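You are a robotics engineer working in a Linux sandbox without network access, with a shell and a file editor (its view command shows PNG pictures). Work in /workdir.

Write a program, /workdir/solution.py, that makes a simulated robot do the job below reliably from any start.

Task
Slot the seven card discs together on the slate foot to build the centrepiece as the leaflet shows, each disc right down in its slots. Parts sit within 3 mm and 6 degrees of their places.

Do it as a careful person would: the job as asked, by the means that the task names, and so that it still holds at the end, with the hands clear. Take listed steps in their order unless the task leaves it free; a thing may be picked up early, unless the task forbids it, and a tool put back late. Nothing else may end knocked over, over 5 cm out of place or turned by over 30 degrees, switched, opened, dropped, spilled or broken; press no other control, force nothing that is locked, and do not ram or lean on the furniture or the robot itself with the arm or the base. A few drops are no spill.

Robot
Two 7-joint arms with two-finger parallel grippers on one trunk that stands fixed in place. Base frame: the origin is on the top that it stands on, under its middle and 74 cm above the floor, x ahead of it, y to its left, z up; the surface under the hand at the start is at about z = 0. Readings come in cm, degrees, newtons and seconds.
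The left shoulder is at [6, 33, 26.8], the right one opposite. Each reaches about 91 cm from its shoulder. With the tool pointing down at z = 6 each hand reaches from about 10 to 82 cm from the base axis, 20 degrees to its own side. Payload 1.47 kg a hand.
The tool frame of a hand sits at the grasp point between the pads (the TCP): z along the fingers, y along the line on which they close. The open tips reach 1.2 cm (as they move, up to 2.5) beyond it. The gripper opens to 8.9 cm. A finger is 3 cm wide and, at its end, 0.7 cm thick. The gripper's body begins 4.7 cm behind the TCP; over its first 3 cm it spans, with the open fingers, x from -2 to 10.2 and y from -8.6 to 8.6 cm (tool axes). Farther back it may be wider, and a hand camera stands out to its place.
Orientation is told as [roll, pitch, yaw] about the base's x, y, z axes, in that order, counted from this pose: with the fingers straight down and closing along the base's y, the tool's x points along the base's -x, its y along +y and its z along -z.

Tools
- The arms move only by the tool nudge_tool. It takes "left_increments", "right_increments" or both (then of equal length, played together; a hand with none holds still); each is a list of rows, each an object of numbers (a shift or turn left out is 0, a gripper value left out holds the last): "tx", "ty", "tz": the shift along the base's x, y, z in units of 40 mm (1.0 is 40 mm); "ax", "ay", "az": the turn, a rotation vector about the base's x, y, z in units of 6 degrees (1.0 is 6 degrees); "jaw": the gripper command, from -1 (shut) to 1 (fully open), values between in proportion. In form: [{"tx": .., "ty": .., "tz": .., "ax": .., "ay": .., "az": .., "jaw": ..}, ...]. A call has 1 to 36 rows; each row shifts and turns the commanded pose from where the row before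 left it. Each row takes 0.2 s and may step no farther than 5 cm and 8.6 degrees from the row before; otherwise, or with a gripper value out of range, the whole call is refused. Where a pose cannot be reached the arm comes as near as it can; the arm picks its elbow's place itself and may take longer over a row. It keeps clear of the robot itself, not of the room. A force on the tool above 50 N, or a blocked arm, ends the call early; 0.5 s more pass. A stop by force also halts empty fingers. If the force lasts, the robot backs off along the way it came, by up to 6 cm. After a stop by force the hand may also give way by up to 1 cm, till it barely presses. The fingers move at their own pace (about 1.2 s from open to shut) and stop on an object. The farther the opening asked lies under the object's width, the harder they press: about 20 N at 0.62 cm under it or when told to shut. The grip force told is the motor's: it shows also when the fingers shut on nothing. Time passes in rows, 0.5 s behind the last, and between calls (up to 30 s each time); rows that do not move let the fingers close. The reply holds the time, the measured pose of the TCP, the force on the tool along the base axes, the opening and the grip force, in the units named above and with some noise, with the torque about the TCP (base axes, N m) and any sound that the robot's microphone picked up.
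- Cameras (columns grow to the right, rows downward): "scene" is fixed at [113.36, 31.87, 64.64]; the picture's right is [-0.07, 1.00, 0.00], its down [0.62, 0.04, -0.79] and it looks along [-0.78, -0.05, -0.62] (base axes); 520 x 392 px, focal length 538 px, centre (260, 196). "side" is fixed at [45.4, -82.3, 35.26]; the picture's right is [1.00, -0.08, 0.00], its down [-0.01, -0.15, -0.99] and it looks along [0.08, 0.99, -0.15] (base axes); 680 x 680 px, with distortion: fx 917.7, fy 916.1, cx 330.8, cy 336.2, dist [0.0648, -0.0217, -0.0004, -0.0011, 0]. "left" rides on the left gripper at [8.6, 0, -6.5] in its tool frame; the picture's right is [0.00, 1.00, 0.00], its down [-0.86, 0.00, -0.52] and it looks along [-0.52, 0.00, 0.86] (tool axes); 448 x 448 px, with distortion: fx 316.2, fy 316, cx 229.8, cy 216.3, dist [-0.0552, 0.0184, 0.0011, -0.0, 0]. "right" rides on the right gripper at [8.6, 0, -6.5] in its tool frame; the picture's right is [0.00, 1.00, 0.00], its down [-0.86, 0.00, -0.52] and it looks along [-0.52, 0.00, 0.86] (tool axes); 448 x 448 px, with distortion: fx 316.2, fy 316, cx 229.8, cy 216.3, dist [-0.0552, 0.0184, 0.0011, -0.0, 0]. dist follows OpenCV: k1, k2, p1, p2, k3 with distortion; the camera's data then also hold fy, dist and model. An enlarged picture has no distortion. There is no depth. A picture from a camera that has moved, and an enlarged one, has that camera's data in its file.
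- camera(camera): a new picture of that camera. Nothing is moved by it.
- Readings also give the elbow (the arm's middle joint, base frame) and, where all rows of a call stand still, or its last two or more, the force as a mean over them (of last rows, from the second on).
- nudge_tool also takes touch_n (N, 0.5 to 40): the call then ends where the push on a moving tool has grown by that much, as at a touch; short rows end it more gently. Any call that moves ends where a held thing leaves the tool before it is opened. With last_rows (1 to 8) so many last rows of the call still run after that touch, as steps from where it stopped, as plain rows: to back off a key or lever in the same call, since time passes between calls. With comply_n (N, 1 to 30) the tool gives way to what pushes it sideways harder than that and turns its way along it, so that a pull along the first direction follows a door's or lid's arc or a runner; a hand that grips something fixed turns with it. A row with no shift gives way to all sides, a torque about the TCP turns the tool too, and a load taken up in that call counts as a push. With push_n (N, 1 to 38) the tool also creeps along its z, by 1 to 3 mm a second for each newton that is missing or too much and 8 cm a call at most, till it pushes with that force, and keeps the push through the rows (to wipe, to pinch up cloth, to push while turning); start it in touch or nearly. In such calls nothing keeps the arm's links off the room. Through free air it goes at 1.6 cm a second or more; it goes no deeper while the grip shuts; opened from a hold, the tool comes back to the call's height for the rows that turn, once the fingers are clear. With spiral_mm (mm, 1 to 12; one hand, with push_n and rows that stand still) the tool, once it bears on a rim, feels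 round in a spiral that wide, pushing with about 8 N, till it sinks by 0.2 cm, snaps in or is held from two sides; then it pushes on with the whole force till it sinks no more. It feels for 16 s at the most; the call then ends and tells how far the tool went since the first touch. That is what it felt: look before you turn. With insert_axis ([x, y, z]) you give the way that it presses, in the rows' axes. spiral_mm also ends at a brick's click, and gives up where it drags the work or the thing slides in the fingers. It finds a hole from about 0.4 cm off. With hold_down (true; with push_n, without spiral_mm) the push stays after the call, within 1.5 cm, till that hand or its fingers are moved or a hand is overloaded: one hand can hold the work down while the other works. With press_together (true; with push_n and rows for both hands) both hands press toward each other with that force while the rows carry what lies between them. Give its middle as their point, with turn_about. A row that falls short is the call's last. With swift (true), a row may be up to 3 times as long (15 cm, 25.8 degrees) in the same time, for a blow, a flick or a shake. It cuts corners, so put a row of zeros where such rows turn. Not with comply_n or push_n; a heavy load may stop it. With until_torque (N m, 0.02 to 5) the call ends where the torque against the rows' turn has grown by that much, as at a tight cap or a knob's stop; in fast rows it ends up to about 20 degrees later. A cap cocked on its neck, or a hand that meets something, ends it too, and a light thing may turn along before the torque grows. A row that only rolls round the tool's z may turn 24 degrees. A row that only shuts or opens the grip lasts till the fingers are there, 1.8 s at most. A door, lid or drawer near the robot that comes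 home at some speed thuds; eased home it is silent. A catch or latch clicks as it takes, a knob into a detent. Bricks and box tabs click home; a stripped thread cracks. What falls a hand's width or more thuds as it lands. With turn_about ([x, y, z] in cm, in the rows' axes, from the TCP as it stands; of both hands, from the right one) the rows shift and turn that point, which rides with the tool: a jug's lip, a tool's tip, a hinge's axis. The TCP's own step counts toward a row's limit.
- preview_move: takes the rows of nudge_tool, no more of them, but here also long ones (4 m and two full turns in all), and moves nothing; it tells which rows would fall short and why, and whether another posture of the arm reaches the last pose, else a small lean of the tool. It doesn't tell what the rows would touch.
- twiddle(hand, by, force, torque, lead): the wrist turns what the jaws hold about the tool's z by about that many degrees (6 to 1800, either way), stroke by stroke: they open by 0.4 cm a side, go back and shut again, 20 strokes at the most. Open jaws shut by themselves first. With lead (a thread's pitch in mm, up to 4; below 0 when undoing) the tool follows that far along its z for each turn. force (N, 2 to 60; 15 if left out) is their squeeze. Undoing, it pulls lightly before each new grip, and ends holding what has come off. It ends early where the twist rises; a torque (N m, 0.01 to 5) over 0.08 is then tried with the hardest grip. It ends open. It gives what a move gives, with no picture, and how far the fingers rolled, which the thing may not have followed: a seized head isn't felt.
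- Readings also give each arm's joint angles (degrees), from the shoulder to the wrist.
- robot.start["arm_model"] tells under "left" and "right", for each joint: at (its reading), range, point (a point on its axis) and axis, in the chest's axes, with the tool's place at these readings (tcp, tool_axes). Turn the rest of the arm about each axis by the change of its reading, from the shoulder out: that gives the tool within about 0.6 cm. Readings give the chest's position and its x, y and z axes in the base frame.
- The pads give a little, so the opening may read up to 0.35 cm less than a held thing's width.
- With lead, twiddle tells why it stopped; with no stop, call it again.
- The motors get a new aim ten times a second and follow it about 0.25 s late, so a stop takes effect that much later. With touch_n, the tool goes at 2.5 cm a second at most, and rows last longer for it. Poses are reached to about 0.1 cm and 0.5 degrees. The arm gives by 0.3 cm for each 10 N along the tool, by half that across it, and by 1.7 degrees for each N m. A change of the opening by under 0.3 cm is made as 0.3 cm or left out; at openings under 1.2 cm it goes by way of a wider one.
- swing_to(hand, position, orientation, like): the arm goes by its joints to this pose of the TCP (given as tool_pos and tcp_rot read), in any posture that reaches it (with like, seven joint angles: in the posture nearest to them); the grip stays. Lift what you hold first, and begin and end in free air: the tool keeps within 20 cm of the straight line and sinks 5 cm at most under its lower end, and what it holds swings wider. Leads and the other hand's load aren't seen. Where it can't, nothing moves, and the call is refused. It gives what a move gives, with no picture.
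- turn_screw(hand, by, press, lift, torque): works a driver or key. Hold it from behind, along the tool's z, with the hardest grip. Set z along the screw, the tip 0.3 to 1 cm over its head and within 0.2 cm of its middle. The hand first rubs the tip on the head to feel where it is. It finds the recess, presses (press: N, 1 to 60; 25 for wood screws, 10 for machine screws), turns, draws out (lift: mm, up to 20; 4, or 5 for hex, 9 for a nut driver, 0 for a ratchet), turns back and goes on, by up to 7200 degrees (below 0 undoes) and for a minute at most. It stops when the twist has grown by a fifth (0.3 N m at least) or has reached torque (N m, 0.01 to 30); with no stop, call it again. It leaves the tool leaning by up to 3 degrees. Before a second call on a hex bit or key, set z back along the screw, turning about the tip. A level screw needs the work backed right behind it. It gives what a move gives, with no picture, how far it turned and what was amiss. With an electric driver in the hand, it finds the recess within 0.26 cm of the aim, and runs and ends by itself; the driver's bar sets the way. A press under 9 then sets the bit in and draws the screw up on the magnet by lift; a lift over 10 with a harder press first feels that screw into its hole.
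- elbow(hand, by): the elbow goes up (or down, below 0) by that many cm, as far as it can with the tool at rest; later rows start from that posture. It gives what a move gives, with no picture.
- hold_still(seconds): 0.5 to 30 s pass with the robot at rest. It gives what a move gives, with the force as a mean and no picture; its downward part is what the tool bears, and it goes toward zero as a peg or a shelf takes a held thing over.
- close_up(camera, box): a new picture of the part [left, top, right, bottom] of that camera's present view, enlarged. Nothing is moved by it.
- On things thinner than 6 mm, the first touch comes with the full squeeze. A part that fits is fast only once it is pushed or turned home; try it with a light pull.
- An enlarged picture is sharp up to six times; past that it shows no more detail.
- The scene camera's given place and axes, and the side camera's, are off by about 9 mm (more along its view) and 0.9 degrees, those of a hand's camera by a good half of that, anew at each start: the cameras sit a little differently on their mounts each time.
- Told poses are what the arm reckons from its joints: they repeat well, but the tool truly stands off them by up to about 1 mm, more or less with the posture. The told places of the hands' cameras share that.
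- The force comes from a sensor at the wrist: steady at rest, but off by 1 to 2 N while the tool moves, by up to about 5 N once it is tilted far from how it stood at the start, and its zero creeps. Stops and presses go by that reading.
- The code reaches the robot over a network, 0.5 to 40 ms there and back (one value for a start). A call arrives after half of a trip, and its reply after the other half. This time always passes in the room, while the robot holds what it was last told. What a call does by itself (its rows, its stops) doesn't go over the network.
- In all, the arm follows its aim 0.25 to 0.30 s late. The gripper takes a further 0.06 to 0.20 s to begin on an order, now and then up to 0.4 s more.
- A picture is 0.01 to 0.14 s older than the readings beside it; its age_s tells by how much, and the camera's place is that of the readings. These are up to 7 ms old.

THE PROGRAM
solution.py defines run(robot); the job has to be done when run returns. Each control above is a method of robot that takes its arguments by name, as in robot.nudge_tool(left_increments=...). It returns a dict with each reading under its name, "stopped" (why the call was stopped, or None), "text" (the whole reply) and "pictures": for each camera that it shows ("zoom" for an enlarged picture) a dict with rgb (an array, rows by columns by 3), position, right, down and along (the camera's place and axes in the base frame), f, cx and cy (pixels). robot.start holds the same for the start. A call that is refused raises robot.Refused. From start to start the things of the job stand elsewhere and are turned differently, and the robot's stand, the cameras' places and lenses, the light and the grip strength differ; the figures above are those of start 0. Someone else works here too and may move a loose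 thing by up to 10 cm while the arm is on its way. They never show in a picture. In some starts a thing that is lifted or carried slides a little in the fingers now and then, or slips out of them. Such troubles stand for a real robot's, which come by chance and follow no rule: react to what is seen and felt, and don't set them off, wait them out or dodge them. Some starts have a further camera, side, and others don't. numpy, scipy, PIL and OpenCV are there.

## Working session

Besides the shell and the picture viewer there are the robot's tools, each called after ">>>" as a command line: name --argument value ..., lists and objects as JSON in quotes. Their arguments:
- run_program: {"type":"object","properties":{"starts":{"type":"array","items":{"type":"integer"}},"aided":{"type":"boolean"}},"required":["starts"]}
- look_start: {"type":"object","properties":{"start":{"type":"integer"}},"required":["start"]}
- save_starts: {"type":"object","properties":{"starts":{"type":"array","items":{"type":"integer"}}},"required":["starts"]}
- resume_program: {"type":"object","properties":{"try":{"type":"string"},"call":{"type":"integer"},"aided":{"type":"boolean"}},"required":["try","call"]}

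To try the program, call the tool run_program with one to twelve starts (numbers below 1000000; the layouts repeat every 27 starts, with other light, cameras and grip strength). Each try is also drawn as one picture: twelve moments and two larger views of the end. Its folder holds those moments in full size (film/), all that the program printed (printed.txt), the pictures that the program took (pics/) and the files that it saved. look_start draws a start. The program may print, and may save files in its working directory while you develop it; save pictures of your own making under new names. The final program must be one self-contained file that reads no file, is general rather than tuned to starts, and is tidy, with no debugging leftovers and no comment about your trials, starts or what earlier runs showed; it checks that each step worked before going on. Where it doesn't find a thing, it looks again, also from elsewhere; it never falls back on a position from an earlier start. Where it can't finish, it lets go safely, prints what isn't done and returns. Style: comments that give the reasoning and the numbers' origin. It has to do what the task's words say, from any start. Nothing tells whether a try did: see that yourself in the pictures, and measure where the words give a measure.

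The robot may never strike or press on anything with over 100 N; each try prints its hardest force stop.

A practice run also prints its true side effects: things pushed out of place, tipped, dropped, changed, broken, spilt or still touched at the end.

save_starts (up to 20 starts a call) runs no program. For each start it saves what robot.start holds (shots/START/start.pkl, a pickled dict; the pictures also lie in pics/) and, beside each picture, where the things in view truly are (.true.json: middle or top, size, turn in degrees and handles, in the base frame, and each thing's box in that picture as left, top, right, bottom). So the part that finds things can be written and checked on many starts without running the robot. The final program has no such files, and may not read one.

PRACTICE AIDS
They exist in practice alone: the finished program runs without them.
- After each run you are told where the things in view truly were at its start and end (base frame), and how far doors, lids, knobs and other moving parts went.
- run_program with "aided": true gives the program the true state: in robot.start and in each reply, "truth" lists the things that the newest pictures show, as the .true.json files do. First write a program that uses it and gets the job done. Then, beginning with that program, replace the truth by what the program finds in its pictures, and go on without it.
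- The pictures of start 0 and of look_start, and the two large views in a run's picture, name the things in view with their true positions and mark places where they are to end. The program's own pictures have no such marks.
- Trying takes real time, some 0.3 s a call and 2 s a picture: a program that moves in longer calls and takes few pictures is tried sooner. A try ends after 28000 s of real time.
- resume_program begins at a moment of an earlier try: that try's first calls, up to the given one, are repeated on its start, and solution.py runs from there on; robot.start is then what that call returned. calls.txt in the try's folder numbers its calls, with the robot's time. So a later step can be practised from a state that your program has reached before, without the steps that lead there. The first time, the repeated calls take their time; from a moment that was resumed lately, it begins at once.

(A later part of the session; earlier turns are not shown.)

```bash
cd /workdir; cat src/h_measure.py src/i_holds.py
```

```text
# ---------------------------------------------------------------- measuring things

def viewpoint(target, yaw, height, back=0.0, aside=0.0):
    """An upright tool pose over a target, drawn back to its camera's side."""
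    return pose(*target, yaw) @ pose(-back, aside, height) @ DOWN


def around(T, margin):
    """Points round the disc at T."""
    return corners([(T, np.add(DISC_SOLID, margin))])


def locate(thing, T, views, spread, others=()):
    """Fit a thing's place on the table (x, y, z, yaw) to pictures, from T on; returns it and the fit."""
    T = pose(z=-T[2, 3]) @ T
    fit = Fit(views, lambda x: thing.laid_out(T @ pose(*x)), spread, others).search().search(0.25).refine()
    debug("locate " + thing.name, fit, T @ pose(*fit.x))  #D
    return T @ pose(*fit.x), fit


def free_fit(plate, T, views, spread, others=(), reaches=(7, 5, 4, 3, 2, 2), search=False):
    """Fit one plate, free in all six ways; returns its pose and the fit."""
    fit = Fit(views, lambda x: [(plate, T @ twist(x))], spread, others)
    if search:
        fit.search().search(0.25)
    return T @ twist(fit.refine(reaches).x), fit


def loose_fit(plate, T, views, others=()):
    """Fit a disc whose pose is known roughly and whose spin not at all: first its rim, then its slots."""
    T, _ = free_fit(BLANK, T, views, (0.7, 0.7, 0.7, 10, 0.01, 10), others, search=True)
    spins, score = np.arange(360), np.zeros(360)
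    turns = T[:3, :3] @ turn(1, spins)
    for view in views:
        side = np.sign(carry(inv(T), view.camera[:3, 3])[1])
        slots = (np.hypot(*plate.points[:, ::2].T) < RADIUS - 0.15) & (plate.points[:, 1] * side > 0.99 * plate.half)
        pixels, ahead = (view.project(T[:3, 3] + np.einsum("sij,pj->spi", turns, points[slots]))
                         for points in (plate.points, plate.points + 0.01 * plate.directions))
        direction = np.rint(np.arctan2(*np.moveaxis(ahead - pixels, -1, 0)) * -8 / math.pi).astype(int) % 8
        at = np.clip(pixels + 0.5, 0, view.size - 1).astype(int)
        score += (view.edge_maps(2.5)[direction, at[..., 1], at[..., 0]] * view.open[at[..., 1], at[..., 0]]).sum(1)
    fits = []
    for _ in range(4):
        spin = np.argmax(score)
        score[np.abs(wrap(spins - spin)) < 10] = -1
        fits.append(free_fit(plate, T @ pose(spin=spin), views, (0.2, 0.2, 0.2, 2, 2, 2), others))
    print("   spins", [(round(angles(inv(T) @ found)[1]), int(fit.tally())) for found, fit in fits])  #D
    return max(fits, key=lambda found: found[1].tally())


def misfits(view, T, others):
    """How badly the disc at T fits each kind of card, by its tint and by its slots; None if it hardly shows."""
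    eye = view.camera[:3, 3]
    facing = unit(carry(inv(T), eye))[1]
    # Spots on its upper part that miss the slots and the gold disc's heart.
    points = carry(T, [(x, np.sign(facing) * THICK / 2, z) for x in np.linspace(-2.8, 2.8, 15) for z in np.linspace(-1, 2, 7)
                       if 1.7 < math.hypot(x, z) < 3.0 and (z < 1.5 or abs(x) < 1.5)])
    points = points[view.inside(view.project(points))]
    for plate, where in others + view.in_front:
        points = points[~plate.hides(carry(inv(where), eye), carry(inv(where), points))]
    if len(points) < 8 or abs(facing) < 0.15:
        return None
    columns, rows = np.rint(view.project(points)).astype(int).T
    seen = np.median(balanced(view)[rows, columns], 0)
    tallies = {colour: free_fit(DISC[colour], T, [view], (0.2, 0.1, 0.1, 0.5, 3, 1), others)[1].tally() for colour in CARDS}
    print("   card", seen, [round(float(unlikeness(seen, c))) for c in CARDS], [int(tallies[c]) for c in CARDS])  #D
    return {colour: unlikeness(seen, colour) - tallies[colour] / 2 for colour in CARDS}


def in_fingers(view, hold, tool):
    """The hold as the hand's own picture shows it, or as it was if the disc cannot be made out.

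    A disc that is held by its faces shows edge-on, as a strip of rim.  The strip's sides tell where
    its plane is.  Its weight may have slid it down in that plane, which makes the strip longer.
    """
    plate, T = hold.disc.plate, tool @ hold.place
    if hold.by_rim:
        T, fit = loose_fit(plate, T, [view])
        debug("by rim", fit, inv(tool) @ T)  #D
        return Hold(hold.hand, hold.disc, inv(tool) @ T) if fit.support() > 0.6 else hold
    T = T @ pose(y=Fit([view], lambda x: [(plate, T @ pose(y=x[0]))], [0.15]).search().x[0])
    down = T[2, 1] * T[:3, 1] - (0, 0, 1)

    def slid(drop):
        found, fit = free_fit(plate, pose(*drop * down) @ T, [view], (0.08, 0.05, 0.1, 0.3, 0.3, 0.3), (), (6, 4, 3, 2))
        hits = fit.weights * np.exp(-(fit.offsets / 1.3) ** 2)
        end = (fit.pixels[:, 1] < fit.pixels[:, 1].min(initial=np.inf) + 1.5) & (np.abs(fit.normals[:, 1]) > 0.9)
        return 2 * np.minimum(hits, 0.5).sum() / max(len(hits), 20) + 0.5 * hits[end].sum() / max(end.sum(), 1), found

    _, found = max((slid(drop) for drop in np.arange(-0.6, 2.9, 0.2)), key=lambda entry: entry[0])
    found, fit = free_fit(plate, found, [view], (0.2, 0.05, 0.4, 0.5, 0.5, 0.5), (), (3, 2, 2, 2))
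    place = inv(tool) @ found
    debug("in fingers", fit, place @ DOWN)  #D
    if fit.support() < 0.55:
        return hold
    # The strip tells the place in the plane to about 0.2, so a smaller change is not believed.
    slide = (place - hold.place)[::2, 3] if np.hypot(*(place - hold.place)[::2, 3]) > 0.3 else (0, 0)
    x, z = hold.place[::2, 3] + slide
    return Hold(hold.hand, hold.disc, pose(x, place[1, 3], z, spin=hold.spin()))


# ---------------------------------------------------------------- ways to hold a disc

REACH = 2.7             # from the TCP to a held disc's middle: the tips, 2.4 on, then stay above the discs below
DEPTH = 0.8             # how far the tips go past a disc's plane to take it by its rim, unless they touch first
STANDOFF = 4.5          # this far back the tips are still 1.2 off the rim
HANDOVER = 50           # what passing a disc to the other hand costs, against awkward postures
SPINS = [pose(spin=spin) @ pose(yaw=flip) for spin in range(0, 360, 15) for flip in (0, 180)]
# Shallower holds leave room for things nearby, or for the other hand.
BY_FACES = [(0, pose(z=REACH)), (6, pose(z=REACH + 0.8)), (12, pose(z=REACH + 1.6))]
BY_RIM = [(10 + abs(lean) / 3 + 10 * (DEPTH - depth), pose(z=tip_reach(2 * RADIUS) - depth, spin=lean) @ pose(lean=90))
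          for depth, lean in itertools.product((DEPTH, 0.45), range(-45, 46, 15))]
# A disc that lies flat is pinched with the tips resting beside it; they feel their way down from just above it.
LYING = [(15, pose(z=tip_reach(2 * RADIUS) + 0.15, lean=90))]


def tilt(tool):
    """How far the fingers are from pointing straight down."""
    return math.degrees(math.acos(np.clip(-tool[2, 2], -1, 1)))


def levelled(T):
    """A disc's pose, laid exactly flat if the pictures cannot tell it from that."""
    axis = np.cross(T[:3, 1], (0, 0, np.sign(T[2, 1])))
    if T[2, 1] ** 2 < 0.5 or np.linalg.norm(axis) > math.sin(math.radians(4)):
        return T
    return pose(*T[:3, 3]) @ twist(np.r_[0, 0, 0, np.degrees(axis)]) @ pose(*-T[:3, 3]) @ T


def grips(T):
    """The (penalty, place) of all holds on the disc at T that come from above."""
    for (penalty, place), spin in itertools.product(BY_FACES + BY_RIM + LYING * bool(abs(T[2, 1]) > 0.9999), SPINS):
        leaning = tilt(T @ inv(place @ spin))
        if leaning < 62:
            yield penalty + leaning / 3, place @ spin


class Routes:
    """What it takes to get a disc from a hold into a free seat, directly or by way of the other hand."""

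    def __init__(self, body, tower):
        self.body, self.tower = body, tower
        self.planners = {hand: body.planner(hand, alone=True) for hand in HANDS}
        self.seatings, self.offerings, self.costs = {}, {}, {}

    def seating(self, hold):
        """The best (cost, stroke, seat, turn of the disc into itself) that needs no other hand."""
        found = [(np.inf, None, None, None)]
        for seat, same in itertools.product(self.tower.free_seats(), symmetries(hold.disc.colour)):
            work = self.tower.T @ seat @ inv(hold.place @ same)
            # Leaning by more, the fingers would come down on the discs below.
            if tilt(work) < 36 and not hold.by_rim:
                planner = self.planners[hold.hand]
                stroke = planner.stroke(work, GAP, planner.solids)
                found.append((stroke.cost + tilt(work) / 3, stroke, seat, same))
        return min(found, key=lambda entry: entry[0])

    def direct(self, hand, disc, spin):
        """The cost of seating from a hold by the faces, reckoned once for each 15 degrees of spin."""
        key = hand, round(spin / 15) * 15 % 360
        if key not in self.seatings:
            self.seatings[key] = self.seating(Hold(hand, disc, pose(z=REACH, spin=key[1])))[0]
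        return self.seatings[key]

    def offers(self, hold):
        """The (penalty, hold) with which the other hand can take the disc over, the two hands keeping apart."""
        middle, normal = hold.place[:3, 3], hold.place[:3, 1] * (1 if hold.place[1:3, 1].sum() > 0 else -1)
        key = *np.rint(middle * 5), *np.rint(normal * 20)
        if key not in self.offerings:
            plane = pose(*middle)
            plane[:3, :3] = Rotation.align_vectors([normal], [(0, 1, 0)])[0].as_matrix()
            giver, taker = hand_balls(hold.opening), hand_balls(GAP)
            # The robot wants 2 between its palms; the fingers need only miss each other.
            margins = np.where(np.add.outer(giver[:, 3], taker[:, 3]) > 2.5, 2.0, 0.2) + np.add.outer(giver[:, 3], taker[:, 3])
            self.offerings[key] = []
            for spin in SPINS:
                for penalty, place in BY_FACES:
                    tool = plane @ inv(place @ spin)
                    if np.all(cdist(giver[:, :3], carry(tool, taker[:, :3])) > margins):
                        self.offerings[key].append((penalty, inv(tool)))
                        break
        return [(penalty, Hold(other(hold.hand), hold.disc, to_taker @ hold.place)) for penalty, to_taker in self.offerings[key]]

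    def cost(self, hold, handovers=2):
        key = hold.hand, handovers, *np.rint(hold.place[:3, 1:] * (10, 10, 2)).ravel()
        if key not in self.costs:
            cost = np.inf if hold.by_rim else self.direct(hold.hand, hold.disc, hold.spin())
            if handovers and cost > HANDOVER:
                cost = min([cost] + [HANDOVER + more + self.cost(then, handovers - 1) for more, then in self.offers(hold)])
            self.costs[key] = cost
        return self.costs[key]

    def meeting(self, load):
        """Where a disc can best change hands: the taker's hold, and each arm's postures there and drawn back."""
        offers = [(penalty + self.cost(hold, 1), hold) for penalty, hold in self.offers(load)]
        least = min((value for value, _ in offers), default=np.inf)
        if least == np.inf:
            raise NoWay("neither hand can seat the disc")
        offers = [offer for offer in offers if offer[0] < least + 20]
        hands, arms = (load.hand, other(load.hand)), self.body.arms
        # Between the things and the columns there is surely table to fall on.
        anchors = [thing.T[:2, 3] for thing in self.body.known() if isinstance(thing, (Tower, Rack))]
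        anchors += [arm.shoulder[:2] for arm in arms.values()]
        across = unit(arms[hands[1]].shoulder - arms[hands[0]].shoulder)
        rough = []
        for R in Rotation.from_quat(RANDOM.normal(size=(5000, 4))).as_matrix():
            value, hold = offers[RANDOM.integers(len(offers))]
            T = pose(*RANDOM.dirichlet(np.full(len(anchors), 0.7)) @ anchors, RANDOM.uniform(16, 36))
            T[:3, :3] = R
            tools = [T @ inv(each.place) for each in (load, hold)]
            if max(map(tilt, tools)) < 95 and (tools[0] - tools[1])[:3, 2] @ across > 0.5 and abs(T[1, 3]) < 20:
                value += T[2, 3] / 4
                for hand, tool in zip(hands, tools):
                    value += arms[hand].strain(arms[hand].postures(tool)).min(initial=np.inf) if value < np.inf else 0
                cramped = min(room([tool], np.array([*PALM_BALLS, LOAD_BALL]), self.planners[load.hand].solids) for tool in tools) < 3
                rough.append((value + 1000 * cramped, hold, tools))
        found = [(np.inf, None, None)]
        for value, hold, tools in sorted(rough, key=lambda entry: entry[0])[:60]:
            postures = []
            for hand, tool in zip(hands, tools):
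                cost, there = self.planners[hand].posture(tool)
                more, back = self.planners[hand].posture(tool @ pose(z=-12), there) if cost < np.inf else (np.inf, None)
                value, postures = value + cost + more, postures + [(there, back)]
            if value < np.inf:
                a, b = (arms[hand] for hand in hands)
                gaps = cdist(a.centres(postures[0][0])[0], b.centres(postures[1][0])[0]) - np.add.outer(a.radii, b.radii)
                gap = gaps[np.minimum.outer(a.link, b.link) < 7].min()
                found.append((value + max(6 - gap, 0) ** 2 if gap > 2.5 else np.inf, hold, postures))
        value, hold, postures = min(found, key=lambda entry: entry[0])
        print("   meeting", round(value, 1), len(offers), round(least, 1), len(rough), sum(f[0] < np.inf for f in found))  #D
        if value == np.inf:
            raise NoWay("the hands find no place to pass the disc on")
        return hold, postures
```

```bash
cd /workdir; sed -n 1,300p src/j_job.py
```

```text
# ---------------------------------------------------------------- the job

MEETING = 2 * SLOT_DEPTH        # this far above its seat a disc's rim meets the rims below
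LOOKOUT = 38.0                  # TCP height for overviews: above the leaflet with room to spare
SETBACKS = 30                   # so many steps may fail before the job is given up


class Job:
    def __init__(self, robot):
        self.tower, self.racks, self.leaflet = Tower(), [Rack(4), Rack(3)], Leaflet()
        self.body = Body(robot, [self.tower, *self.racks, self.leaflet])
        self.lost = list(self.body.things)      # things to look for before any other move
        self.glances = []           # whole pictures taken since anything was last missed
        self.looks = {}             # for each disc in a rack, how badly it fits each kind of card
        self.failed = []            # (hand, pose) of grips that came to nothing
        self.unchecked = None       # the disc that was last put on the tower, until it is seen to be seated

    # Finding the foot, the racks and the leaflet

    def free_places(self, thing, last):
        """Where a thing may stand: near where it last did, or else anywhere in the arms' reach."""
        step = 10 if thing is self.leaflet else 15
        if last is not None:
            # Things get moved by up to 10 cm; the rest is for the cameras' errors.
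            places = places_in(last[:2, 3] - 18, last[:2, 3] + 18, 1.5, angles(last)[0] + np.arange(-60, 61, step))
        elif thing is self.leaflet:
            places = places_in((-40, -80), (90, 80), 2.0, np.arange(0, 360, step))
        else:
            places = places_in((-30, -80), (86, 80), 1.5, np.arange(0, 180, step))
        return places[distance(np.insert(places[:, :2], 2, 1, axis=1), self.sure_solids()) > 2.5]

    def sure_solids(self):
        return [solid for thing in self.body.known() if thing not in self.lost for solid in thing.solids()]

    def free_hands(self):
        """The hands whose cameras no disc covers."""
        load = self.body.load
        return [hand for hand in HANDS if not (load and load.by_rim and load.hand == hand)]

    def overlook(self, thing, T):
        """Take a hand's camera to where it sees a place well, the discs of a rack by their faces."""
        choices = []
        for hand, more, back in itertools.product(self.free_hands(), range(0, 360, 30), (4, 12, 22)):
            penalty, height = abs(back - 12) / 2, LOOKOUT
            if thing is self.leaflet:
                penalty, height, back = abs(wrap(more - 90)) / 10, LOOKOUT + 7, back + 10
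            elif thing in self.racks:
                penalty += (0, 2, 12, 30)[abs(int(wrap(more - 90, 180))) // 30]
            choices.append((penalty + self.reluctance(hand), hand, viewpoint((*T[:2, 3], 0), angles(T)[0] + more, height, back)))
        return self.body.visit(choices)

    def reluctance(self, hand):
        """A hand whose camera has been measured sees more truly than the other."""
        return 12 * (hand not in self.body.camera_errors)

    def confirm(self, thing, hand, T):
        """Whether the thing's edges are there, in an enlarged picture; if so it is placed by them."""
        view = self.body.look(hand, corners([(where, np.add(half, 2.5)) for where, half in thing.solids(T)]), still=True)
        # The colours tell little of how the round foot is turned.
        for more in (0, -20, 20, -40, 40) if thing is self.tower else (0,):
            found, fit = locate(thing, T @ pose(yaw=more), [view], (2, 2, 0.5, 12))
            print("   parts", [round(fit.support(part=i), 2) for i in range(len(thing.parts))])  #D
            # Each disc has to be there, or the long rack could pass for the short one.
            whole = thing is self.tower or all(fit.support(part=i) > 0.45 for i in range(1, len(thing.parts)))
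            if whole and fit.support() > (0.7 if thing is self.tower else 0.5):
                break
        else:
            return False
        if distance(np.array([where[:3, 3] for where, _ in thing.solids(found)]), self.sure_solids()).min() < 1:
            return False
        last, thing.T = thing.T, found
        if thing in self.racks and not all([self.note_card(view, thing, disc) for disc in thing.discs()]):
            thing.T = last
            return False
        thing.T = pose(z=-found[2, 3]) @ found
        return True

    def find(self, thing):
        """Look where the pictures so far suggest; a look in vain counts against that place next time."""
        body, refuted = self.body, []
        for attempt in range(10):
            places = self.free_places(thing, thing.T if attempt < 3 else None)
            middle = np.mean([known.T[:2, 3] for known in body.known()] or [(30, 0)], 0)
            (score, T), (second, _) = likeliest(thing, self.glances, places, 2, middle, refuted)
            print("find", thing.name, attempt, round(score, 2), round(second, 2), T[:2, 3], round(angles(T)[0]))  #D
            if thing is self.leaflet and score > 0.4 and second < 0.7 * score and len(self.glances) > 1:
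                thing.T = T
                return True
            try:
                hand = self.overlook(thing, T)
            except NoWay:
                refuted.append(T)
                continue
            self.glances.append(Glance(body.look(hand)))
            if thing is not self.leaflet:
                near = places[np.hypot(*(places[:, :2] - T[:2, 3]).T) < 20]
                (score, T), = likeliest(thing, self.glances[-1:], near, refuted=refuted)
                print("   seen", round(score, 2), T[:2, 3], round(angles(T)[0]))  #D
                if score > 0.15 and self.confirm(thing, hand, T):
                    return True
                refuted.append(T)
        return False

    def survey(self):
        """Find the things that stand on the table, with the hands above all of them."""
        body = self.body
        standing = [thing for thing in self.lost if not isinstance(thing, Stray)]
        for hand in HANDS:
            # Straight up first: a hand may be beside the leaflet.
            if body.tool(hand)[2, 3] < LOOKOUT - 1:
                body.lift(hand, LOOKOUT - body.tool(hand)[2, 3], touch_n=15)
            if body.opening(hand) > RIM_GAP:
                body.jaws(hand, GAP)
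        body.floor, self.glances = LEAFLET_TOP, [Glance(body.look("scene"))]
        for thing in standing:
            if not self.find(thing):
                if thing is not self.leaflet:
                    raise Trouble(f"the {thing.name} was not found")
                print("The leaflet was not seen anywhere near the work.")
            self.lost.remove(thing)
        body.floor = 0.0
        self.sort_cards()

    # Telling the discs apart

    def note_card(self, view, rack, disc):
        """Add what a picture shows of a disc's colour and slots; tells whether anything is known of them."""
        seen = misfits(view, rack.T @ disc.place, rack.plates(disc))
        if seen:
            self.looks.setdefault(disc, []).append(seen)
        return disc in self.looks

    def sort_cards(self):
        """Share out, as they fit best, the colours that the leaflet lists and that are still in the racks."""
        racked, wanted = [disc for rack in self.racks for disc in rack.discs()], list(LEVELS)
        taken = [disc for thing in self.body.things if thing not in self.racks for disc in thing.discs()]
        for disc in taken + ([self.body.load.disc] if self.body.load else []):
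            wanted.remove(disc.colour)
        costs = [[sum(seen[colour] for seen in self.looks[disc]) for colour in wanted] for disc in racked]
        for i, k in zip(*linear_sum_assignment(np.reshape(costs, (len(racked), len(wanted))))):
            racked[i].colour, racked[i].plate = wanted[k], DISC[wanted[k]]

    # Finding a disc that has got loose

    def regard(self, T, hands, margin, earlier=(), without=None, near=None):
        """An enlarged picture of the face of the disc at T, from another side than the earlier ones."""
        body, choices = self.body, []
        others = [(plate, inv(where)) for plate, where in body.plates(without) if math.dist(where[:2, 3], T[:2, 3]) < 30]
        outline, normal = carry(T, ring(RADIUS - 0.3, 12)), T[:3, 1]
        bearing = math.degrees(math.atan2(normal[1], normal[0]))
        for hand, more, back, up in itertools.product(hands, range(0, 360, 30), (0, 5, 10), (0, 7, 14)):
            tool = viewpoint(T[:3, 3], bearing + more, max(14, 18 - T[2, 3]) + up, back)
            eye = carry(tool, body.mounts[hand][:3, 3])
            hiders = others + [(plate, inv(where)) for plate, where in fingers(tool, body.opening(hand))]
            hidden = np.any([plate.hides(carry(to, eye), carry(to, outline)) for plate, to in hiders], 0).mean()
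            ray = unit(eye - T[:3, 3])
            alike = sum(max(ray @ unit(view.camera[:3, 3] - T[:3, 3]) - 0.8, 0) for view in earlier)
            penalty = up / 2 + 20 * hidden + 60 * max(0.5 - abs(ray @ normal), 0) + 120 * alike
            choices.append((penalty + 2 * self.reluctance(hand), hand, tool))
        hand = body.visit(choices, near)
        return hand, body.look(hand, corners([(pose(*T[:3, 3]), np.abs(around(T, margin) - T[:3, 3]).max(0))]))

    def seek(self, stray):
        """Look for a loose disc where it was lost, then farther and farther round that place."""
        body, (disc,) = self.body, stray.parts
        stray.T, traces, refuted = None, [], []
        things, solids = body.known(), body.solids()
        spots = [(0, 0)] * 2 + [radius * xy for radius in (18, 38) for xy in ring(1, radius // 4)[:, ::2]]
        for count, spot in enumerate(spots):
            try:
                hand = self.overlook(stray, pose(*stray.near[:2] + spot, 0, 0)) if count != 1 else \
                    self.regard(pose(*stray.near[:2], 0, lean=90), HANDS, 20, [trace.view for trace in traces])[0]
            except NoWay:
                continue
            traces.append(Trace(body.look(hand), disc.colour, things))
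            score, T = likeliest_disc(traces, solids, refuted)
            print("seek", count, round(score, 2), T[:3, 3], T[:3, 1])  #D
            debug_trace(traces[-1], T)  #D
            hands, views = HANDS, []
            # Two closer pictures from different sides fix its pose; a third is taken if its edges do not fit yet.
            while score > 0.06 and len(views) < 3:
                hand, view = self.regard(T, hands, 3.0, views)
                hands, views, traces = [hand], views + [view], traces + [Trace(view, disc.colour, things)]
                score, T = likeliest_disc(traces[-len(views) - 1:], solids, refuted)
                print("   closer", round(score, 2), T[:3, 3], T[:3, 1])  #D
                debug_trace(traces[-1], T)  #D
                if len(views) > 1:
                    found, fit = loose_fit(disc.plate, T, views, body.plates())
                    debug("stray", fit, found, found[:3, 1])  #D
                    if fit.support() > 0.62 and fit.least_support() > 0.45:
                        stray.T = found
                        return self.account_for(stray)
            refuted += [T] * bool(views)
        raise Trouble(f"the {stray.name} was not found")

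    def account_for(self, stray):
        """A disc that has come to rest in a seat where it belongs is left there."""
        (disc,), tower = stray.parts, self.tower
        self.lost.remove(stray)
        for seat in tower.free_seats() if disc.colour == LEVELS[len(tower.discs())] else ():
            if seated(disc, inv(tower.T @ seat) @ stray.T):
                self.body.things.remove(stray)
                disc.place, self.unchecked = seat, disc
                return tower.parts.append(disc)

    # Measuring a hand's camera

    def calibrate(self, hand):
        """Measure how a hand's camera really sits, from views of the tower."""
        body, tower = self.body, self.tower
        if hand in body.camera_errors:
            return
        target = (*tower.T[:2, 3], tower.top())
        planner = body.planner(hand, alone=True)
        ahead = min(range(0, 360, 20), key=lambda yaw: sum(
            min(planner.posture(viewpoint(target, yaw + more, 12))[0], 100) for more in (-80, 0, 80)))
        views = []
        # Turning about the tool's axis shows where the camera is; shifting shows how it is turned.
        for more, height, aside in ((-80, 12, 0), (-40, 22, 8), (0, 11, 0), (40, 22, -8), (80, 12, 0)):
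            body.visit([(abs(turned) / 4 + up + abs(shift) + 2 * back, hand,
                         viewpoint(target, ahead + more + turned, height + up, back, aside + shift))
                        for turned, up, shift, back in itertools.product((0, -25, 25, -50, 50), (0, 8), (0, -6, 6), (0, 8, 16))])
            view = body.look(hand, np.vstack([around(T, 1.5) for _, T in tower.laid_out()]))
            T, fit = locate(tower, tower.T, [view], (1.5, 1.5, 1.0, 5))
            if fit.support() < 0.55:
                raise Missing(tower)
            fit = Fit([view], lambda x: tower.laid_out(T @ twist(x)), (0.3, 0.3, 0.5, 2, 2, 2)).refine()
            views.append((view.camera, T @ twist(fit.x)))
        level, middle = pose(*tower.T[:2, 3], 0, angles(tower.T)[0]), pose(z=tower.top() - 2)

        def misses(x):
            """x: the tower's pose as this arm reckons it, and the camera's error."""
            found = [inv(level @ middle @ twist(x[:6])) @ camera @ twist(x[6:]) @ inv(camera) @ seen @ middle
                     for camera, seen in views]
            # A degree counts as a mm.  Upright views cannot tell the camera's height from the table's, which is 0.
            return np.r_[np.ravel([[*D[:3, 3], *(rotvec(D) / 10)] for D in found]), x[2], x[3:5] / 50, x[6:] / 100]

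        solution = least_squares(misses, np.zeros(12))
        print("calibration", hand, solution.x, np.abs(solution.fun).max().round(3))  #D
        if np.abs(solution.fun).max() > 0.15:
            raise Missing(tower)
        body.camera_errors[hand] = twist(solution.x[6:])
        tower.T = level @ pose(*solution.x[:2], 0, solution.x[5])

    # Picking a disc up

    def approach(self, hold, T):
        """The stroke that takes the disc at T in this hold."""
        planner = self.body.planner(hold.hand, alone=True)
        return planner.stroke(T @ inv(hold.place), hold.opening, self.body.solids(hold.disc), STANDOFF)

    def choose(self, routes):
        """The handiest disc of the colour that is next, and the hold to take it in: (thing, hold, stroke)."""
        body, colour = self.body, LEVELS[len(self.tower.discs())]
        sources = [thing for thing in body.known() if thing is not self.tower]
        discs = [(thing, disc) for thing in sources for disc in thing.discs() if disc.colour == colour]
        options = []
        # A loose disc goes first, as it may be in the others' way.
        for thing, disc in [entry for entry in discs if isinstance(entry[0], Stray)] or discs:
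            T = levelled(thing.T @ disc.place)
            for (penalty, place), hand in itertools.product(grips(T), HANDS):
                hold, tool = Hold(hand, disc, place), T @ inv(place)
                penalty += 25 * sum(hand == used and np.linalg.norm(tool - there) < 1.5 for used, there in self.failed)
                options.append((penalty + self.reluctance(hand) + routes.cost(hold), thing, hold, T))
        best, choice = np.inf, None
        planners = {hand: body.planner(hand, alone=True) for hand in HANDS}
        for cost, thing, hold, T in sorted(options, key=lambda option: option[0]):
            if cost >= best:
                break
            stroke = planners[hold.hand].stroke(T @ inv(hold.place), hold.opening, body.solids(hold.disc), STANDOFF)
            if cost + stroke.cost < best:
                best, choice = cost + stroke.cost, (thing, hold, stroke)
        if choice is None:
            raise NoWay(f"no {colour} disc can be taken hold of")
        print("choose", round(best, 1), choice[0].name, choice[1].hand, "rim" * choice[1].by_rim, "tilt", round(tilt(choice[2].work)), "route", round(routes.cost(choice[1]), 1))  #D
        return choice

    def measure(self, thing, disc, views, spread):
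        """Fit a disc that is about to be taken to the pictures, and note where it is."""
        T, fit = free_fit(disc.plate, thing.T @ disc.place, views, spread, self.body.plates(disc), search=len(views) == 1)
        debug("measure", fit, T, fit.x)  #D
        if fit.least_support() < 0.55:
            raise Astray(disc, T[:3, 3], "is not where it was")
        disc.place = inv(thing.T) @ T
        return levelled(T)

    def fetch(self):
        body, routes = self.body, Routes(self.body, self.tower)
        thing, hold, stroke = self.choose(routes)
        hand, disc, colour = hold.hand, hold.disc, hold.disc.colour
        # Measure the cameras before the disc is in the air: this hand's, and the other's if that may do the seating.
        passes_on = routes.cost(hold) > routes.cost(hold, 0) - 1e-6 and routes.cost(hold, 0) < np.inf
        if not passes_on and min(routes.direct(other(hand), disc, spin) for spin in range(150, 211, 15)) < np.inf:
            self.calibrate(other(hand))
        self.calibrate(hand)
        self.failed.append((hand, stroke.work))
        # Seen by its face, a disc shows where it is in its plane and how it is spun.
        views = [self.regard(thing.T @ disc.place, [hand], 2.0, without=disc, near=stroke.at_far)[1]]
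```

```bash
cd /workdir; sed -n 301,530p src/j_job.py; cat dev/tail.py dev/rp.py dev/replay.py dev/calls.py dev/common.py dev/t12.py; ls runs
```

```text
        if thing in self.racks:
            found, fit = locate(thing, thing.T, views, (1.5, 1.5, 0.2, 4))
            if fit.support() < 0.4:
                raise Missing(thing)
            thing.T = found
        T = self.measure(thing, disc, views, (0.3, 0.3, 0.2, 2, 4, 2))
        if thing in self.racks:
            self.note_card(views[0], thing, disc)
            self.sort_cards()
            if disc.colour != colour:
                return
        stroke, middle = self.approach(hold, T), hold.place[:3, 3]
        seating = routes.seating(hold)[1]
        body.jaws(hand, hold.opening)
        body.begin(hand, stroke, [seating.at_far, seating.at_work] if seating else [])
        # From just before it, it shows where the fingers have to go, and that it is still there.
        body.reach(hand, stroke.near, middle)
        views.append(body.look(hand, around(T, 1.0)))
        T = self.measure(thing, disc, views, (0.15, 0.15, 0.1, 1, 2, 1))
        body.reach(hand, T @ inv(hold.place), middle)
        if hold.by_rim:
            body.move(hand, body.tool(hand) @ pose(z=DEPTH - tip_reach(hold.width) + middle[2]), step=0.2, touch_n=3)
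        body.pinch(hold)
        thing.parts.remove(disc)
        if isinstance(thing, Stray):
            body.things.remove(thing)
        self.failed.pop()
        body.load = Hold(hand, disc, inv(body.tool(hand)) @ T).squared()
        self.lift_off()

    def lift_off(self):
        """Raise the disc that has just been taken; one that lies partly under something is first drawn out."""
        body, load = self.body, self.body.load
        tool, solids = body.tool(load.hand), body.solids()
        spheres = np.vstack([hand_balls(load.width), np.insert(carry(load.place, ring(RADIUS, 44)), 3, 0.25, axis=1)])

        def merit(shift):
            path = [pose(*shift[:2], rise) @ tool for rise in np.arange(0.6, 16, 0.4)] + [pose(*shift[:2] / 2, 0.4) @ tool]
            return min(room(path, spheres, solids), 0) - np.linalg.norm(shift) / 100

        shifts = [np.zeros(2)] + [length * xy for length in (1.5, 3) for xy in ring(1, 12)[:, ::2] if load.by_rim]
        shift = pose(*max(shifts, key=merit))
        planner = body.planner(load.hand)
        body.exits[load.hand] = planner.above(shift @ tool)
        body.move(load.hand, pose(z=0.4 if shift[:2, 3].any() else 2) @ shift @ tool, touch_n=15)
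        body.withdraw()

    # Bringing it to its seat

    def deliver(self):
        """Seat the disc that is being carried, or pass it to the other hand if that gets it there more surely."""
        body, routes = self.body, Routes(self.body, self.tower)
        if body.load.by_rim:
            self.look_at_load()
        cost, stroke, seat, same = routes.seating(body.load)
        if cost < min([np.inf] + [HANDOVER + more + routes.cost(hold, 1) for more, hold in routes.offers(body.load)] if cost > HANDOVER else [np.inf]):
            body.load.place = body.load.place @ same
            self.calibrate(body.load.hand)
            self.insert(seat, stroke)
        else:
            self.hand_over(*routes.meeting(body.load))

    def look_at_load(self, also=np.zeros((0, 3))):
        """Measure how the disc sits in the fingers; returns the picture, which takes in some other points too."""
        body, load = self.body, self.body.load
        tool = body.tool(load.hand)
        # Of a disc held by its faces the camera sees the rim on its own side, down to where a slide may take it.
        strip = carry(tool, load.place[:3, 3] + [(1.6, 0, -3.2), (RADIUS, 0, 1.5), (RADIUS - 0.3, 0, 4.2)])
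        view = body.look(load.hand, np.vstack([around(tool @ load.place, 0.7) if load.by_rim else strip, also]))
        if load.hand in body.camera_errors:
            body.load = in_fingers(view, load, body.tool(load.hand))
        return view

    def hand_over(self, hold, postures):
        body, giver, taker = self.body, self.body.load.hand, hold.hand
        (there, back), (_, ready) = postures
        body.jaws(taker, GAP + 0.6)
        body.go(giver, there, [back])
        body.swing(taker, ready)
        body.exits[taker] = body.tool(taker)
        # It is the same place on the disc that is taken, however the disc has slid meanwhile.
        self.look_at_load()
        T = body.tool(giver) @ body.load.place
        body.move(taker, T @ inv(hold.place) @ pose(z=-STANDOFF - 1), touch_n=8)
        body.reach(taker, T @ inv(hold.place), hold.place[:3, 3])
        body.pinch(hold)
        del body.exits[taker]
        body.exits[giver] = body.tool(giver) @ pose(z=-12)
        opening, body.load = body.load.opening + 1, Hold(taker, hold.disc, inv(body.tool(taker)) @ T).squared()
        body.jaws(giver, opening)
        body.withdraw()
        body.jaws(giver, GAP)

    def aim(self, seat, spread):
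        """From a picture of the tower and the held disc: the tool's pose that seats the disc."""
        body, tower = self.body, self.tower
        bearers, hand = tower.bearers(seat), body.load.hand
        tops = np.vstack([around(tower.T @ part.place, 0.3) for part in bearers])
        view = self.look_at_load(tops[tops[:, 2] > tops[:, 2].mean() - 1])
        held = [(body.load.disc.plate, body.tool(hand) @ body.load.place)]
        found, fit = locate(tower, tower.T, [view], (spread, spread, 0.05, 3 * spread), held)
        if fit.support() < 0.55:
            raise Missing(tower)
        tower.T, mouths = found, []
        # The discs below have some play in their own slots, so each is measured where it takes this one.
        for part in bearers:
            along = carry(inv(part.place), seat[:3, 3])[0]
            bearer, _ = free_fit(part.plate, tower.T @ part.place, [view], (0.08, 0.08, 0.03, 1.5, 0.5, 0.5), tower.plates(part) + held)
            mouths.append(carry(inv(tower.T @ seat) @ bearer, (along, 0, root(along) + 0.4)))
        print("   mouths", np.ravel(mouths), "held", body.load.place[:3, 3], round(body.load.spin(), 1))  #D
        return tower.T @ seat @ pose(*np.mean(mouths, 0)[:2]) @ inv(body.load.place)

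    def insert(self, seat, stroke):
        body, hand = self.body, self.body.load.hand
        body.begin(hand, stroke)
        goal = self.aim(seat, 1.5)
        body.move(hand, pose(z=MEETING + 0.7) @ goal, touch_n=4)
        # A slot takes an error of 0.17 along the disc; where it jams, places on either side are tried.
        along, height = (self.tower.T @ seat)[:3, 0], np.inf
        along = along * np.sign(along @ goal[:3, 0])
        for shift in (0, -0.2, 0.2, -0.4, 0.4, 0, None):
            goal = self.aim(seat, 0.25)
            jammed, height = height < np.inf, body.tool(hand)[2, 3] - goal[2, 3]
            if height < 0.5 or shift is None:
                break
            goal = pose(*shift * along) @ goal
            if jammed:
                body.lift(hand, 0.5)
            body.settle(hand, pose(z=height + 0.5 * jammed) @ goal, carry(body.load.place, (0, 0, -2.5)))
            stopped = body.move(hand, pose(z=-0.35) @ goal, touch_n=4)
            print("   insert", shift, bool(stopped), (body.tool(hand) - goal)[:3, 3], body.readings[hand + "_ft_force"])  #D
        # Once it is in the slots below it stands by itself, and its round rim leads it to their middle.
        if height > (MEETING + SLOT_DEPTH) / 2:
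            body.withdraw()
            self.set_down()
        body.exits[hand] = pose(z=stroke.far[2, 3] - stroke.work[2, 3] + 4) @ body.tool(hand)
        self.unchecked = body.let_go().disc
        self.unchecked.place = seat
        self.tower.parts.append(self.unchecked)
        body.exits[hand] = body.planner(hand).above(body.tool(hand))
        body.withdraw()

    def set_down(self):
        """Put the disc that is being carried on a free spot of the table, between the tower and the robot."""
        body, load = self.body, self.body.load
        planner, solids = body.planner(load.hand, alone=True), body.solids()
        lowest = max(carry(load.place, ring(RADIUS, 36))[:, 2].max(), tip_reach(load.width))
        anchors = [thing.T[:2, 3] for thing in (self.tower, *self.racks)] + [arm.shoulder[:2] for arm in body.arms.values()]
        spots = np.insert(RANDOM.dirichlet(np.ones(len(anchors)), 300) @ anchors, 2, 0, axis=1)
        merits = np.minimum(distance(spots, solids), 12) - np.linalg.norm(spots - self.tower.T[:3, 3], axis=1) / 10
        strokes = [planner.stroke(viewpoint(spot, yaw, lowest + 0.5), load.opening, solids)
                   for spot in spots[np.argsort(-merits)[:60:6]] for yaw in range(0, 360, 60)]
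        stroke = min(strokes, key=lambda stroke: stroke.cost)
        body.begin(load.hand, stroke)
        body.move(load.hand, pose(z=-1.5) @ stroke.work, touch_n=3)
        body.let_go()
        body.withdraw()
        raise Astray(load.disc, stroke.work[:3, 3], "was set down")

    def inspect(self, discs, views=()):
        """Those of the tower's discs that a new picture does not show in their seats, and that picture."""
        body, tower = self.body, self.tower
        _, view = self.regard(tower.T @ discs[-1].place, HANDS, 2.0, views, discs[-1])
        found, fit = locate(tower, tower.T, [view], (0.6, 0.6, 0.05, 2))
        if fit.support() < 0.45:
            raise Missing(tower)
        tower.T, amiss = found, []
        for disc in discs:
            seat = tower.T @ disc.place
            T, fit = free_fit(disc.plate, seat, [view], (0.1, 0.05, 0.2, 1, 2, 1), tower.plates(disc))
            print("CHECK", disc.colour, (inv(seat) @ T)[:3, 3], rotvec(inv(seat) @ T), round(fit.support(), 2))  #D
            amiss += [disc] * (fit.support() < 0.65 or not seated(disc, inv(seat) @ T))
        return amiss, view

    def check(self):
        """See that the last disc is right down in its slots; a second picture has to bear out a doubt."""
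        amiss, view = self.inspect([self.unchecked])
        amiss = amiss and self.inspect(amiss, [view])[0]
        disc, self.unchecked = self.unchecked, None
        if amiss:
            raise Astray(disc, (self.tower.T @ disc.place)[:3, 3], "is not right down in its slots")

    # The whole job

    def step(self):
        """Do the next thing; returns False when nothing is left to do."""
        self.body.withdraw()
        if any(not isinstance(thing, Stray) for thing in self.lost):
            self.survey()
        elif self.body.load:
            self.deliver()
        elif self.lost:
            self.seek(self.lost[0])
        elif self.unchecked:
            self.check()
        elif self.tower.free_seats():
            print("=====", LEVELS[len(self.tower.discs())], self.body.readings["time"])  #D
            self.fetch()
        else:
            return False
        return True

    def take_in(self, trouble):
        """Bring what is known of the things into line with a step that failed."""
        body = self.body
        if isinstance(trouble, Missing) and trouble.thing not in self.lost:
            self.lost.append(trouble.thing)
        if isinstance(trouble, Astray):
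            for thing in body.things:
                thing.parts = [part for part in thing.parts if part is not trouble.disc]
            body.things = [thing for thing in body.things if thing.parts] + [Stray(trouble.disc, trouble.near)]
            self.lost.append(body.things[-1])

    def build(self):
        for _ in range(SETBACKS):
            try:
                while self.step():
                    pass
                print("DONE", self.body.readings["time"])  #D
                return
            except Trouble as trouble:
                print("Setback:", trouble)
                self.take_in(trouble)
        print("Not done")


def run(robot):
    Job(robot).build()


# ---- development only
import pickle, traceback, os, time
np.set_printoptions(precision=2, suppress=True, linewidth=170, legacy='1.25')
SHOTS = []
VERBOSE = os.environ.get('DRAW') or os.environ.get('V')
_print = print
LOG = []
def print(*a):
    line = ' '.join(str(x) for x in a); LOG.append(line)
    if VERBOSE or line.startswith(('Setback', 'DONE', 'Not', 'Trace', 'calls', 'DEV')): _print(line[:2500 if line.startswith('Trace') else 200])
def draw(view,parts,others=(),scale=1.5):
    im=cv2.resize(view.rgb[:,:,::-1],None,fx=scale,fy=scale,interpolation=cv2.INTER_CUBIC)
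    for i,(plate,T) in enumerate(parts):
        pts,n=view.edges(plate,T,[*parts[:i],*parts[i+1:],*others])
        px=view.project(carry(T,pts)); o,w=view.nearest_edge(px,n,2)
        for p,oo,ww in zip(px,o,w):
            cv2.circle(im,tuple(np.rint(((p+0.5)*scale-0.5)*8).astype(int)),7,(0,255,0) if ww>0.1 and abs(oo)<1.3 else (0,0,255),-1,cv2.LINE_AA,3)
    return im
def debug(tag, fit, T, more=""):
    n=len(SHOTS); SHOTS.append(tag)
    print(f"[{n}]", tag, T[:3, 3], np.round(angles(T), 1), "support", [round(float(fit.support(view=k)), 2) for k in range(len(fit.views))], len(fit.weights), more)
    if os.environ.get('DRAW'):
        im=np.hstack([cv2.resize(draw(v, fit.parts(fit.x), fit.others),(672,672)) for v in fit.views])
        cv2.putText(im,f"{n} {tag}",(5,22),0,0.8,(0,255,255),2)
        cv2.imwrite(f"/workdir/view/dbg_{n:03d}.jpg", im)
def debug_trace(trace, T):
    n=len(SHOTS); SHOTS.append('trace'); print(f"[{n}] trace")
    if os.environ.get('DRAW'):
        g=cv2.cvtColor(((trace.gain+1)*127).astype(np.uint8),cv2.COLOR_GRAY2BGR)
        for p in trace.view.project(carry(T, ring(RADIUS, 60))): cv2.circle(g,tuple(np.clip(np.rint(p),-99,999).astype(int)),1,(0,0,255),-1)
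        im=cv2.resize(np.hstack([trace.view.rgb[:,:,::-1],g]),(1344,672)); cv2.putText(im,f"{n} trace",(5,22),0,0.8,(0,255,255),2)
        cv2.imwrite(f"/workdir/view/dbg_{n:03d}.jpg", im)
class Recorder:
    def __init__(s, robot):
        s.robot, s.start, s.Refused, s.log = robot, robot.start, robot.Refused, []
    def __getattr__(s, name):
        def call(**k):
            try:
                r = getattr(s.robot, name)(**k)
            except s.Refused as e:
                s.log.append((name, k, str(e))); print("   REFUSED", name, e); raise
            q = dict(r); q['pictures'] = {c: {a: b for a, b in p.items() if a != 'rgb'} for c, p in r.get('pictures', {}).items()}
            s.log.append((name, k, q))
            if r.get('stopped') and not k.get('touch_n'): print("   STOPPED", len(s.log), name, r['stopped'])
            if name == 'swing_to':
                d = np.array(r[k['hand'] + '_joint angles']) - k['like']
                if np.abs(d).max() > 12: print("   swing off", len(s.log), np.round(k['like']), d.round())
            return r
        return call
_run = run
def run(robot):
    rec = Recorder(robot); t0 = time.process_time()
    _take_in = Job.take_in
    def take_in(self, trouble):
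        print("DEV at call", len(rec.log), self.body.readings['time']); _take_in(self, trouble)
    Job.take_in = take_in
    try:
        _run(rec)
    except Exception:
        print(traceback.format_exc())
    finally:
        st = dict(robot.start); st['pictures'] = {c: {a: b for a, b in p.items() if a != 'rgb'} for c, p in st['pictures'].items()}
        pickle.dump((st, rec.log), open('log.pkl', 'wb'))
        print("calls", len(rec.log), "cpu", round(time.process_time() - t0))
        open('full.txt', 'w').write('\n'.join(LOG) + '\n')
"""replay a run with the present code: DRAW=1 python3 dev/rp.py 012"""
import glob,sys,os
for f in sorted(glob.glob('/workdir/src/*.py'))+['/workdir/dev/tail.py','/workdir/dev/replay.py']: exec(compile(open(f).read(),f,'exec'))
_run(Fake(sys.argv[1]))
"""load(run) -> start, log with pictures put back; Fake(run) replays them in order."""
import pickle,cv2,glob,os
def load(run):
    d=glob.glob(f'/workdir/runs/{run}*')[0]
    st,L=pickle.load(open(d+'/log.pkl','rb'))
    for c,p in st['pictures'].items(): p['rgb']=cv2.imread(f'{d}/pics/000_{c}.png')[:,:,::-1]
    files=iter(sorted((f for f in glob.glob(d+'/pics/*.png') if '/000_' not in f),key=lambda f:int(os.path.basename(f).split('_')[0])))
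    for name,k,r in L:
        if isinstance(r,str): continue
        for c,p in r.get('pictures',{}).items():
            p['file']=next(files); assert p['file'].endswith(c+'.png'); p['rgb']=cv2.imread(p['file'])[:,:,::-1]
    return st,L
class Fake:
    class Refused(Exception): pass
    def __init__(s,run): s.start,s.L=load(run); s.i=0
    def __getattr__(s,name):
        def call(**k):
            if s.i>=len(s.L): raise SystemExit('end of log')
            n,kk,r=s.L[s.i]; s.i+=1
            if n!=name: raise SystemExit(f'diverged at {s.i}: {name} vs {n}')
            if isinstance(r,str): raise s.Refused(r)
            return r
        return call
"""python3 dev/calls.py RUN from to"""
import sys,pickle,glob,numpy as np
np.set_printoptions(precision=2,suppress=True,linewidth=200,legacy='1.25')
st,L=pickle.load(open(glob.glob(f'/workdir/runs/{sys.argv[1]}*')[0]+'/log.pkl','rb'))
a,b=int(sys.argv[2]),int(sys.argv[3])
for i,(n,k,r) in enumerate(L,1):
    if not a<=i<=b: continue
    if isinstance(r,str): print(i,n,'REFUSED',r[:200]); continue
    h=k.get('hand') or ('left' if 'left_increments' in k else 'right' if 'right_increments' in k else k.get('camera'))
    s=f"{i} {r.get('time')} {n} {h or ''} "
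    if n=='swing_to': s+=f"-> {np.array(k['position'])} like {np.round(k['like'])} "
    if n=='nudge_tool':
        rows=k[h+'_increments']; s+=f"d{np.array([4*sum(x.get(c,0) for x in rows) for c in ('tx','ty','tz')])} jaw{rows[0].get('jaw','')} "[:60]
    if h in('left','right') and h+'_tool_pos' in r: s+=f"at {r[h+'_tool_pos']} {r[h+'_tcp_rot']} w{r[h+'_gripper_width']} g{r[h+'_grip_force']} F{r[h+'_ft_force']} "
    if n=='swing_to': s+=str(np.round(r[h+'_joint angles']))
    print(s,(r.get('stopped') or '')[:90], r.get('heard') or '')
import glob,pickle,sys,json,time
sys.path.insert(0,'/workdir/dev')
from mont import mont
def draw(view,parts,others=(),scale=2):
    im=cv2.resize(view.rgb[:,:,::-1],None,fx=scale,fy=scale,interpolation=cv2.INTER_CUBIC)
    for i,(plate,T) in enumerate(parts):
        pts,n=view.edges(plate,T,[*parts[:i],*parts[i+1:],*others])
        px=view.project(carry(T,pts)); o,w=view.nearest_edge(px,n,2)
        for p,oo,ww in zip(px,o,w):
            cv2.circle(im,tuple(np.rint(((p+0.5)*scale-0.5)*8).astype(int)),8,(0,255,0) if ww>0.1 and abs(oo)<1.3 else (0,0,255),-1,cv2.LINE_AA,3)
    return im
np.set_printoptions(precision=3,suppress=True,linewidth=170)
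def truth(i):
    th=[]
    for j in [k for k in range(200) if k%27==i%27]:
        for f in glob.glob(f'/workdir/shots/{j}/pics/*.true.json'):
            for t in json.load(open(f))['things']:
                if 'size' in t and not any(u['name']==t['name'] and np.linalg.norm(np.subtract(u['centre'],t['centre']))<2 for u in th): th.append(t)
    out={'discs':[]}
    for t in th:
        T=pose(*t['centre'][:2],0,t['yaw'])
        if t['name']=='slate foot': out['foot']=T
        elif t['name']=='leaflet': out['leaflet']=T
        elif t['name']=='disc rack': out[4 if t['size'][1]>18 else 3]=T
    return out
import glob
for f in sorted(glob.glob('/workdir/src/*.py'))+['/workdir/dev/common.py']: exec(open(f).read())
class R: pass
ims=[]; S=2.0
def px(xy): return (np.array([ -np.asarray(xy)[...,1]+100, 120-np.asarray(xy)[...,0]]).T*S).astype(np.int32)
for i in map(int,sys.argv[1:]):
    r=R(); r.start=pickle.load(open(f'shots/{i}/start.pkl','rb')); tr=truth(i); b=Body(r,[])
    X,Y=np.meshgrid(120-np.arange(340)/S,100-np.arange(400)/S,indexing='ij'); P=np.stack([X,Y,0*X],-1)
    im=np.zeros((340,400,3),np.uint8)
    for c in ('left','right','scene'):
        v=b.lenses[c]; p=v.project(P).astype(np.float32); ok=v.inside(p)&(carry(inv(v.camera),P)[...,2]>0)
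        w=cv2.remap(v.rgb[:,:,::-1],p[...,0],p[...,1],cv2.INTER_LINEAR); im[ok]=w[ok]
    for h in HANDS:
        for s in b.spheres(h): cv2.circle(im,px(s[:2]),int(s[3]*S),(0,255,255),1)
    if 'leaflet' in tr: cv2.polylines(im,[px(carry(tr['leaflet'],[(-21,-9.6,0),(21,-9.6,0),(21,9.6,0),(-21,9.6,0)])[:,:2])],True,(0,0,255),1)
    for k in (3,4,'foot'):
        if k in tr: cv2.circle(im,px(tr[k][:2,3]),8,(255,0,255),2)
    cv2.putText(im,str(i),(5,25),0,1,(0,0,255),2); ims.append(im)
mont(ims,4,'view/m.jpg',0.9)
003_start3
004_start3
005_start3
006_start3
007_start3
008_start3
009_start3
010_start1
010_start3
010_start7
011_start3
012_start3
013_start3
014_start3
015_start3
016_start3
017_start3
018_start1
018_start3
018_start7
```

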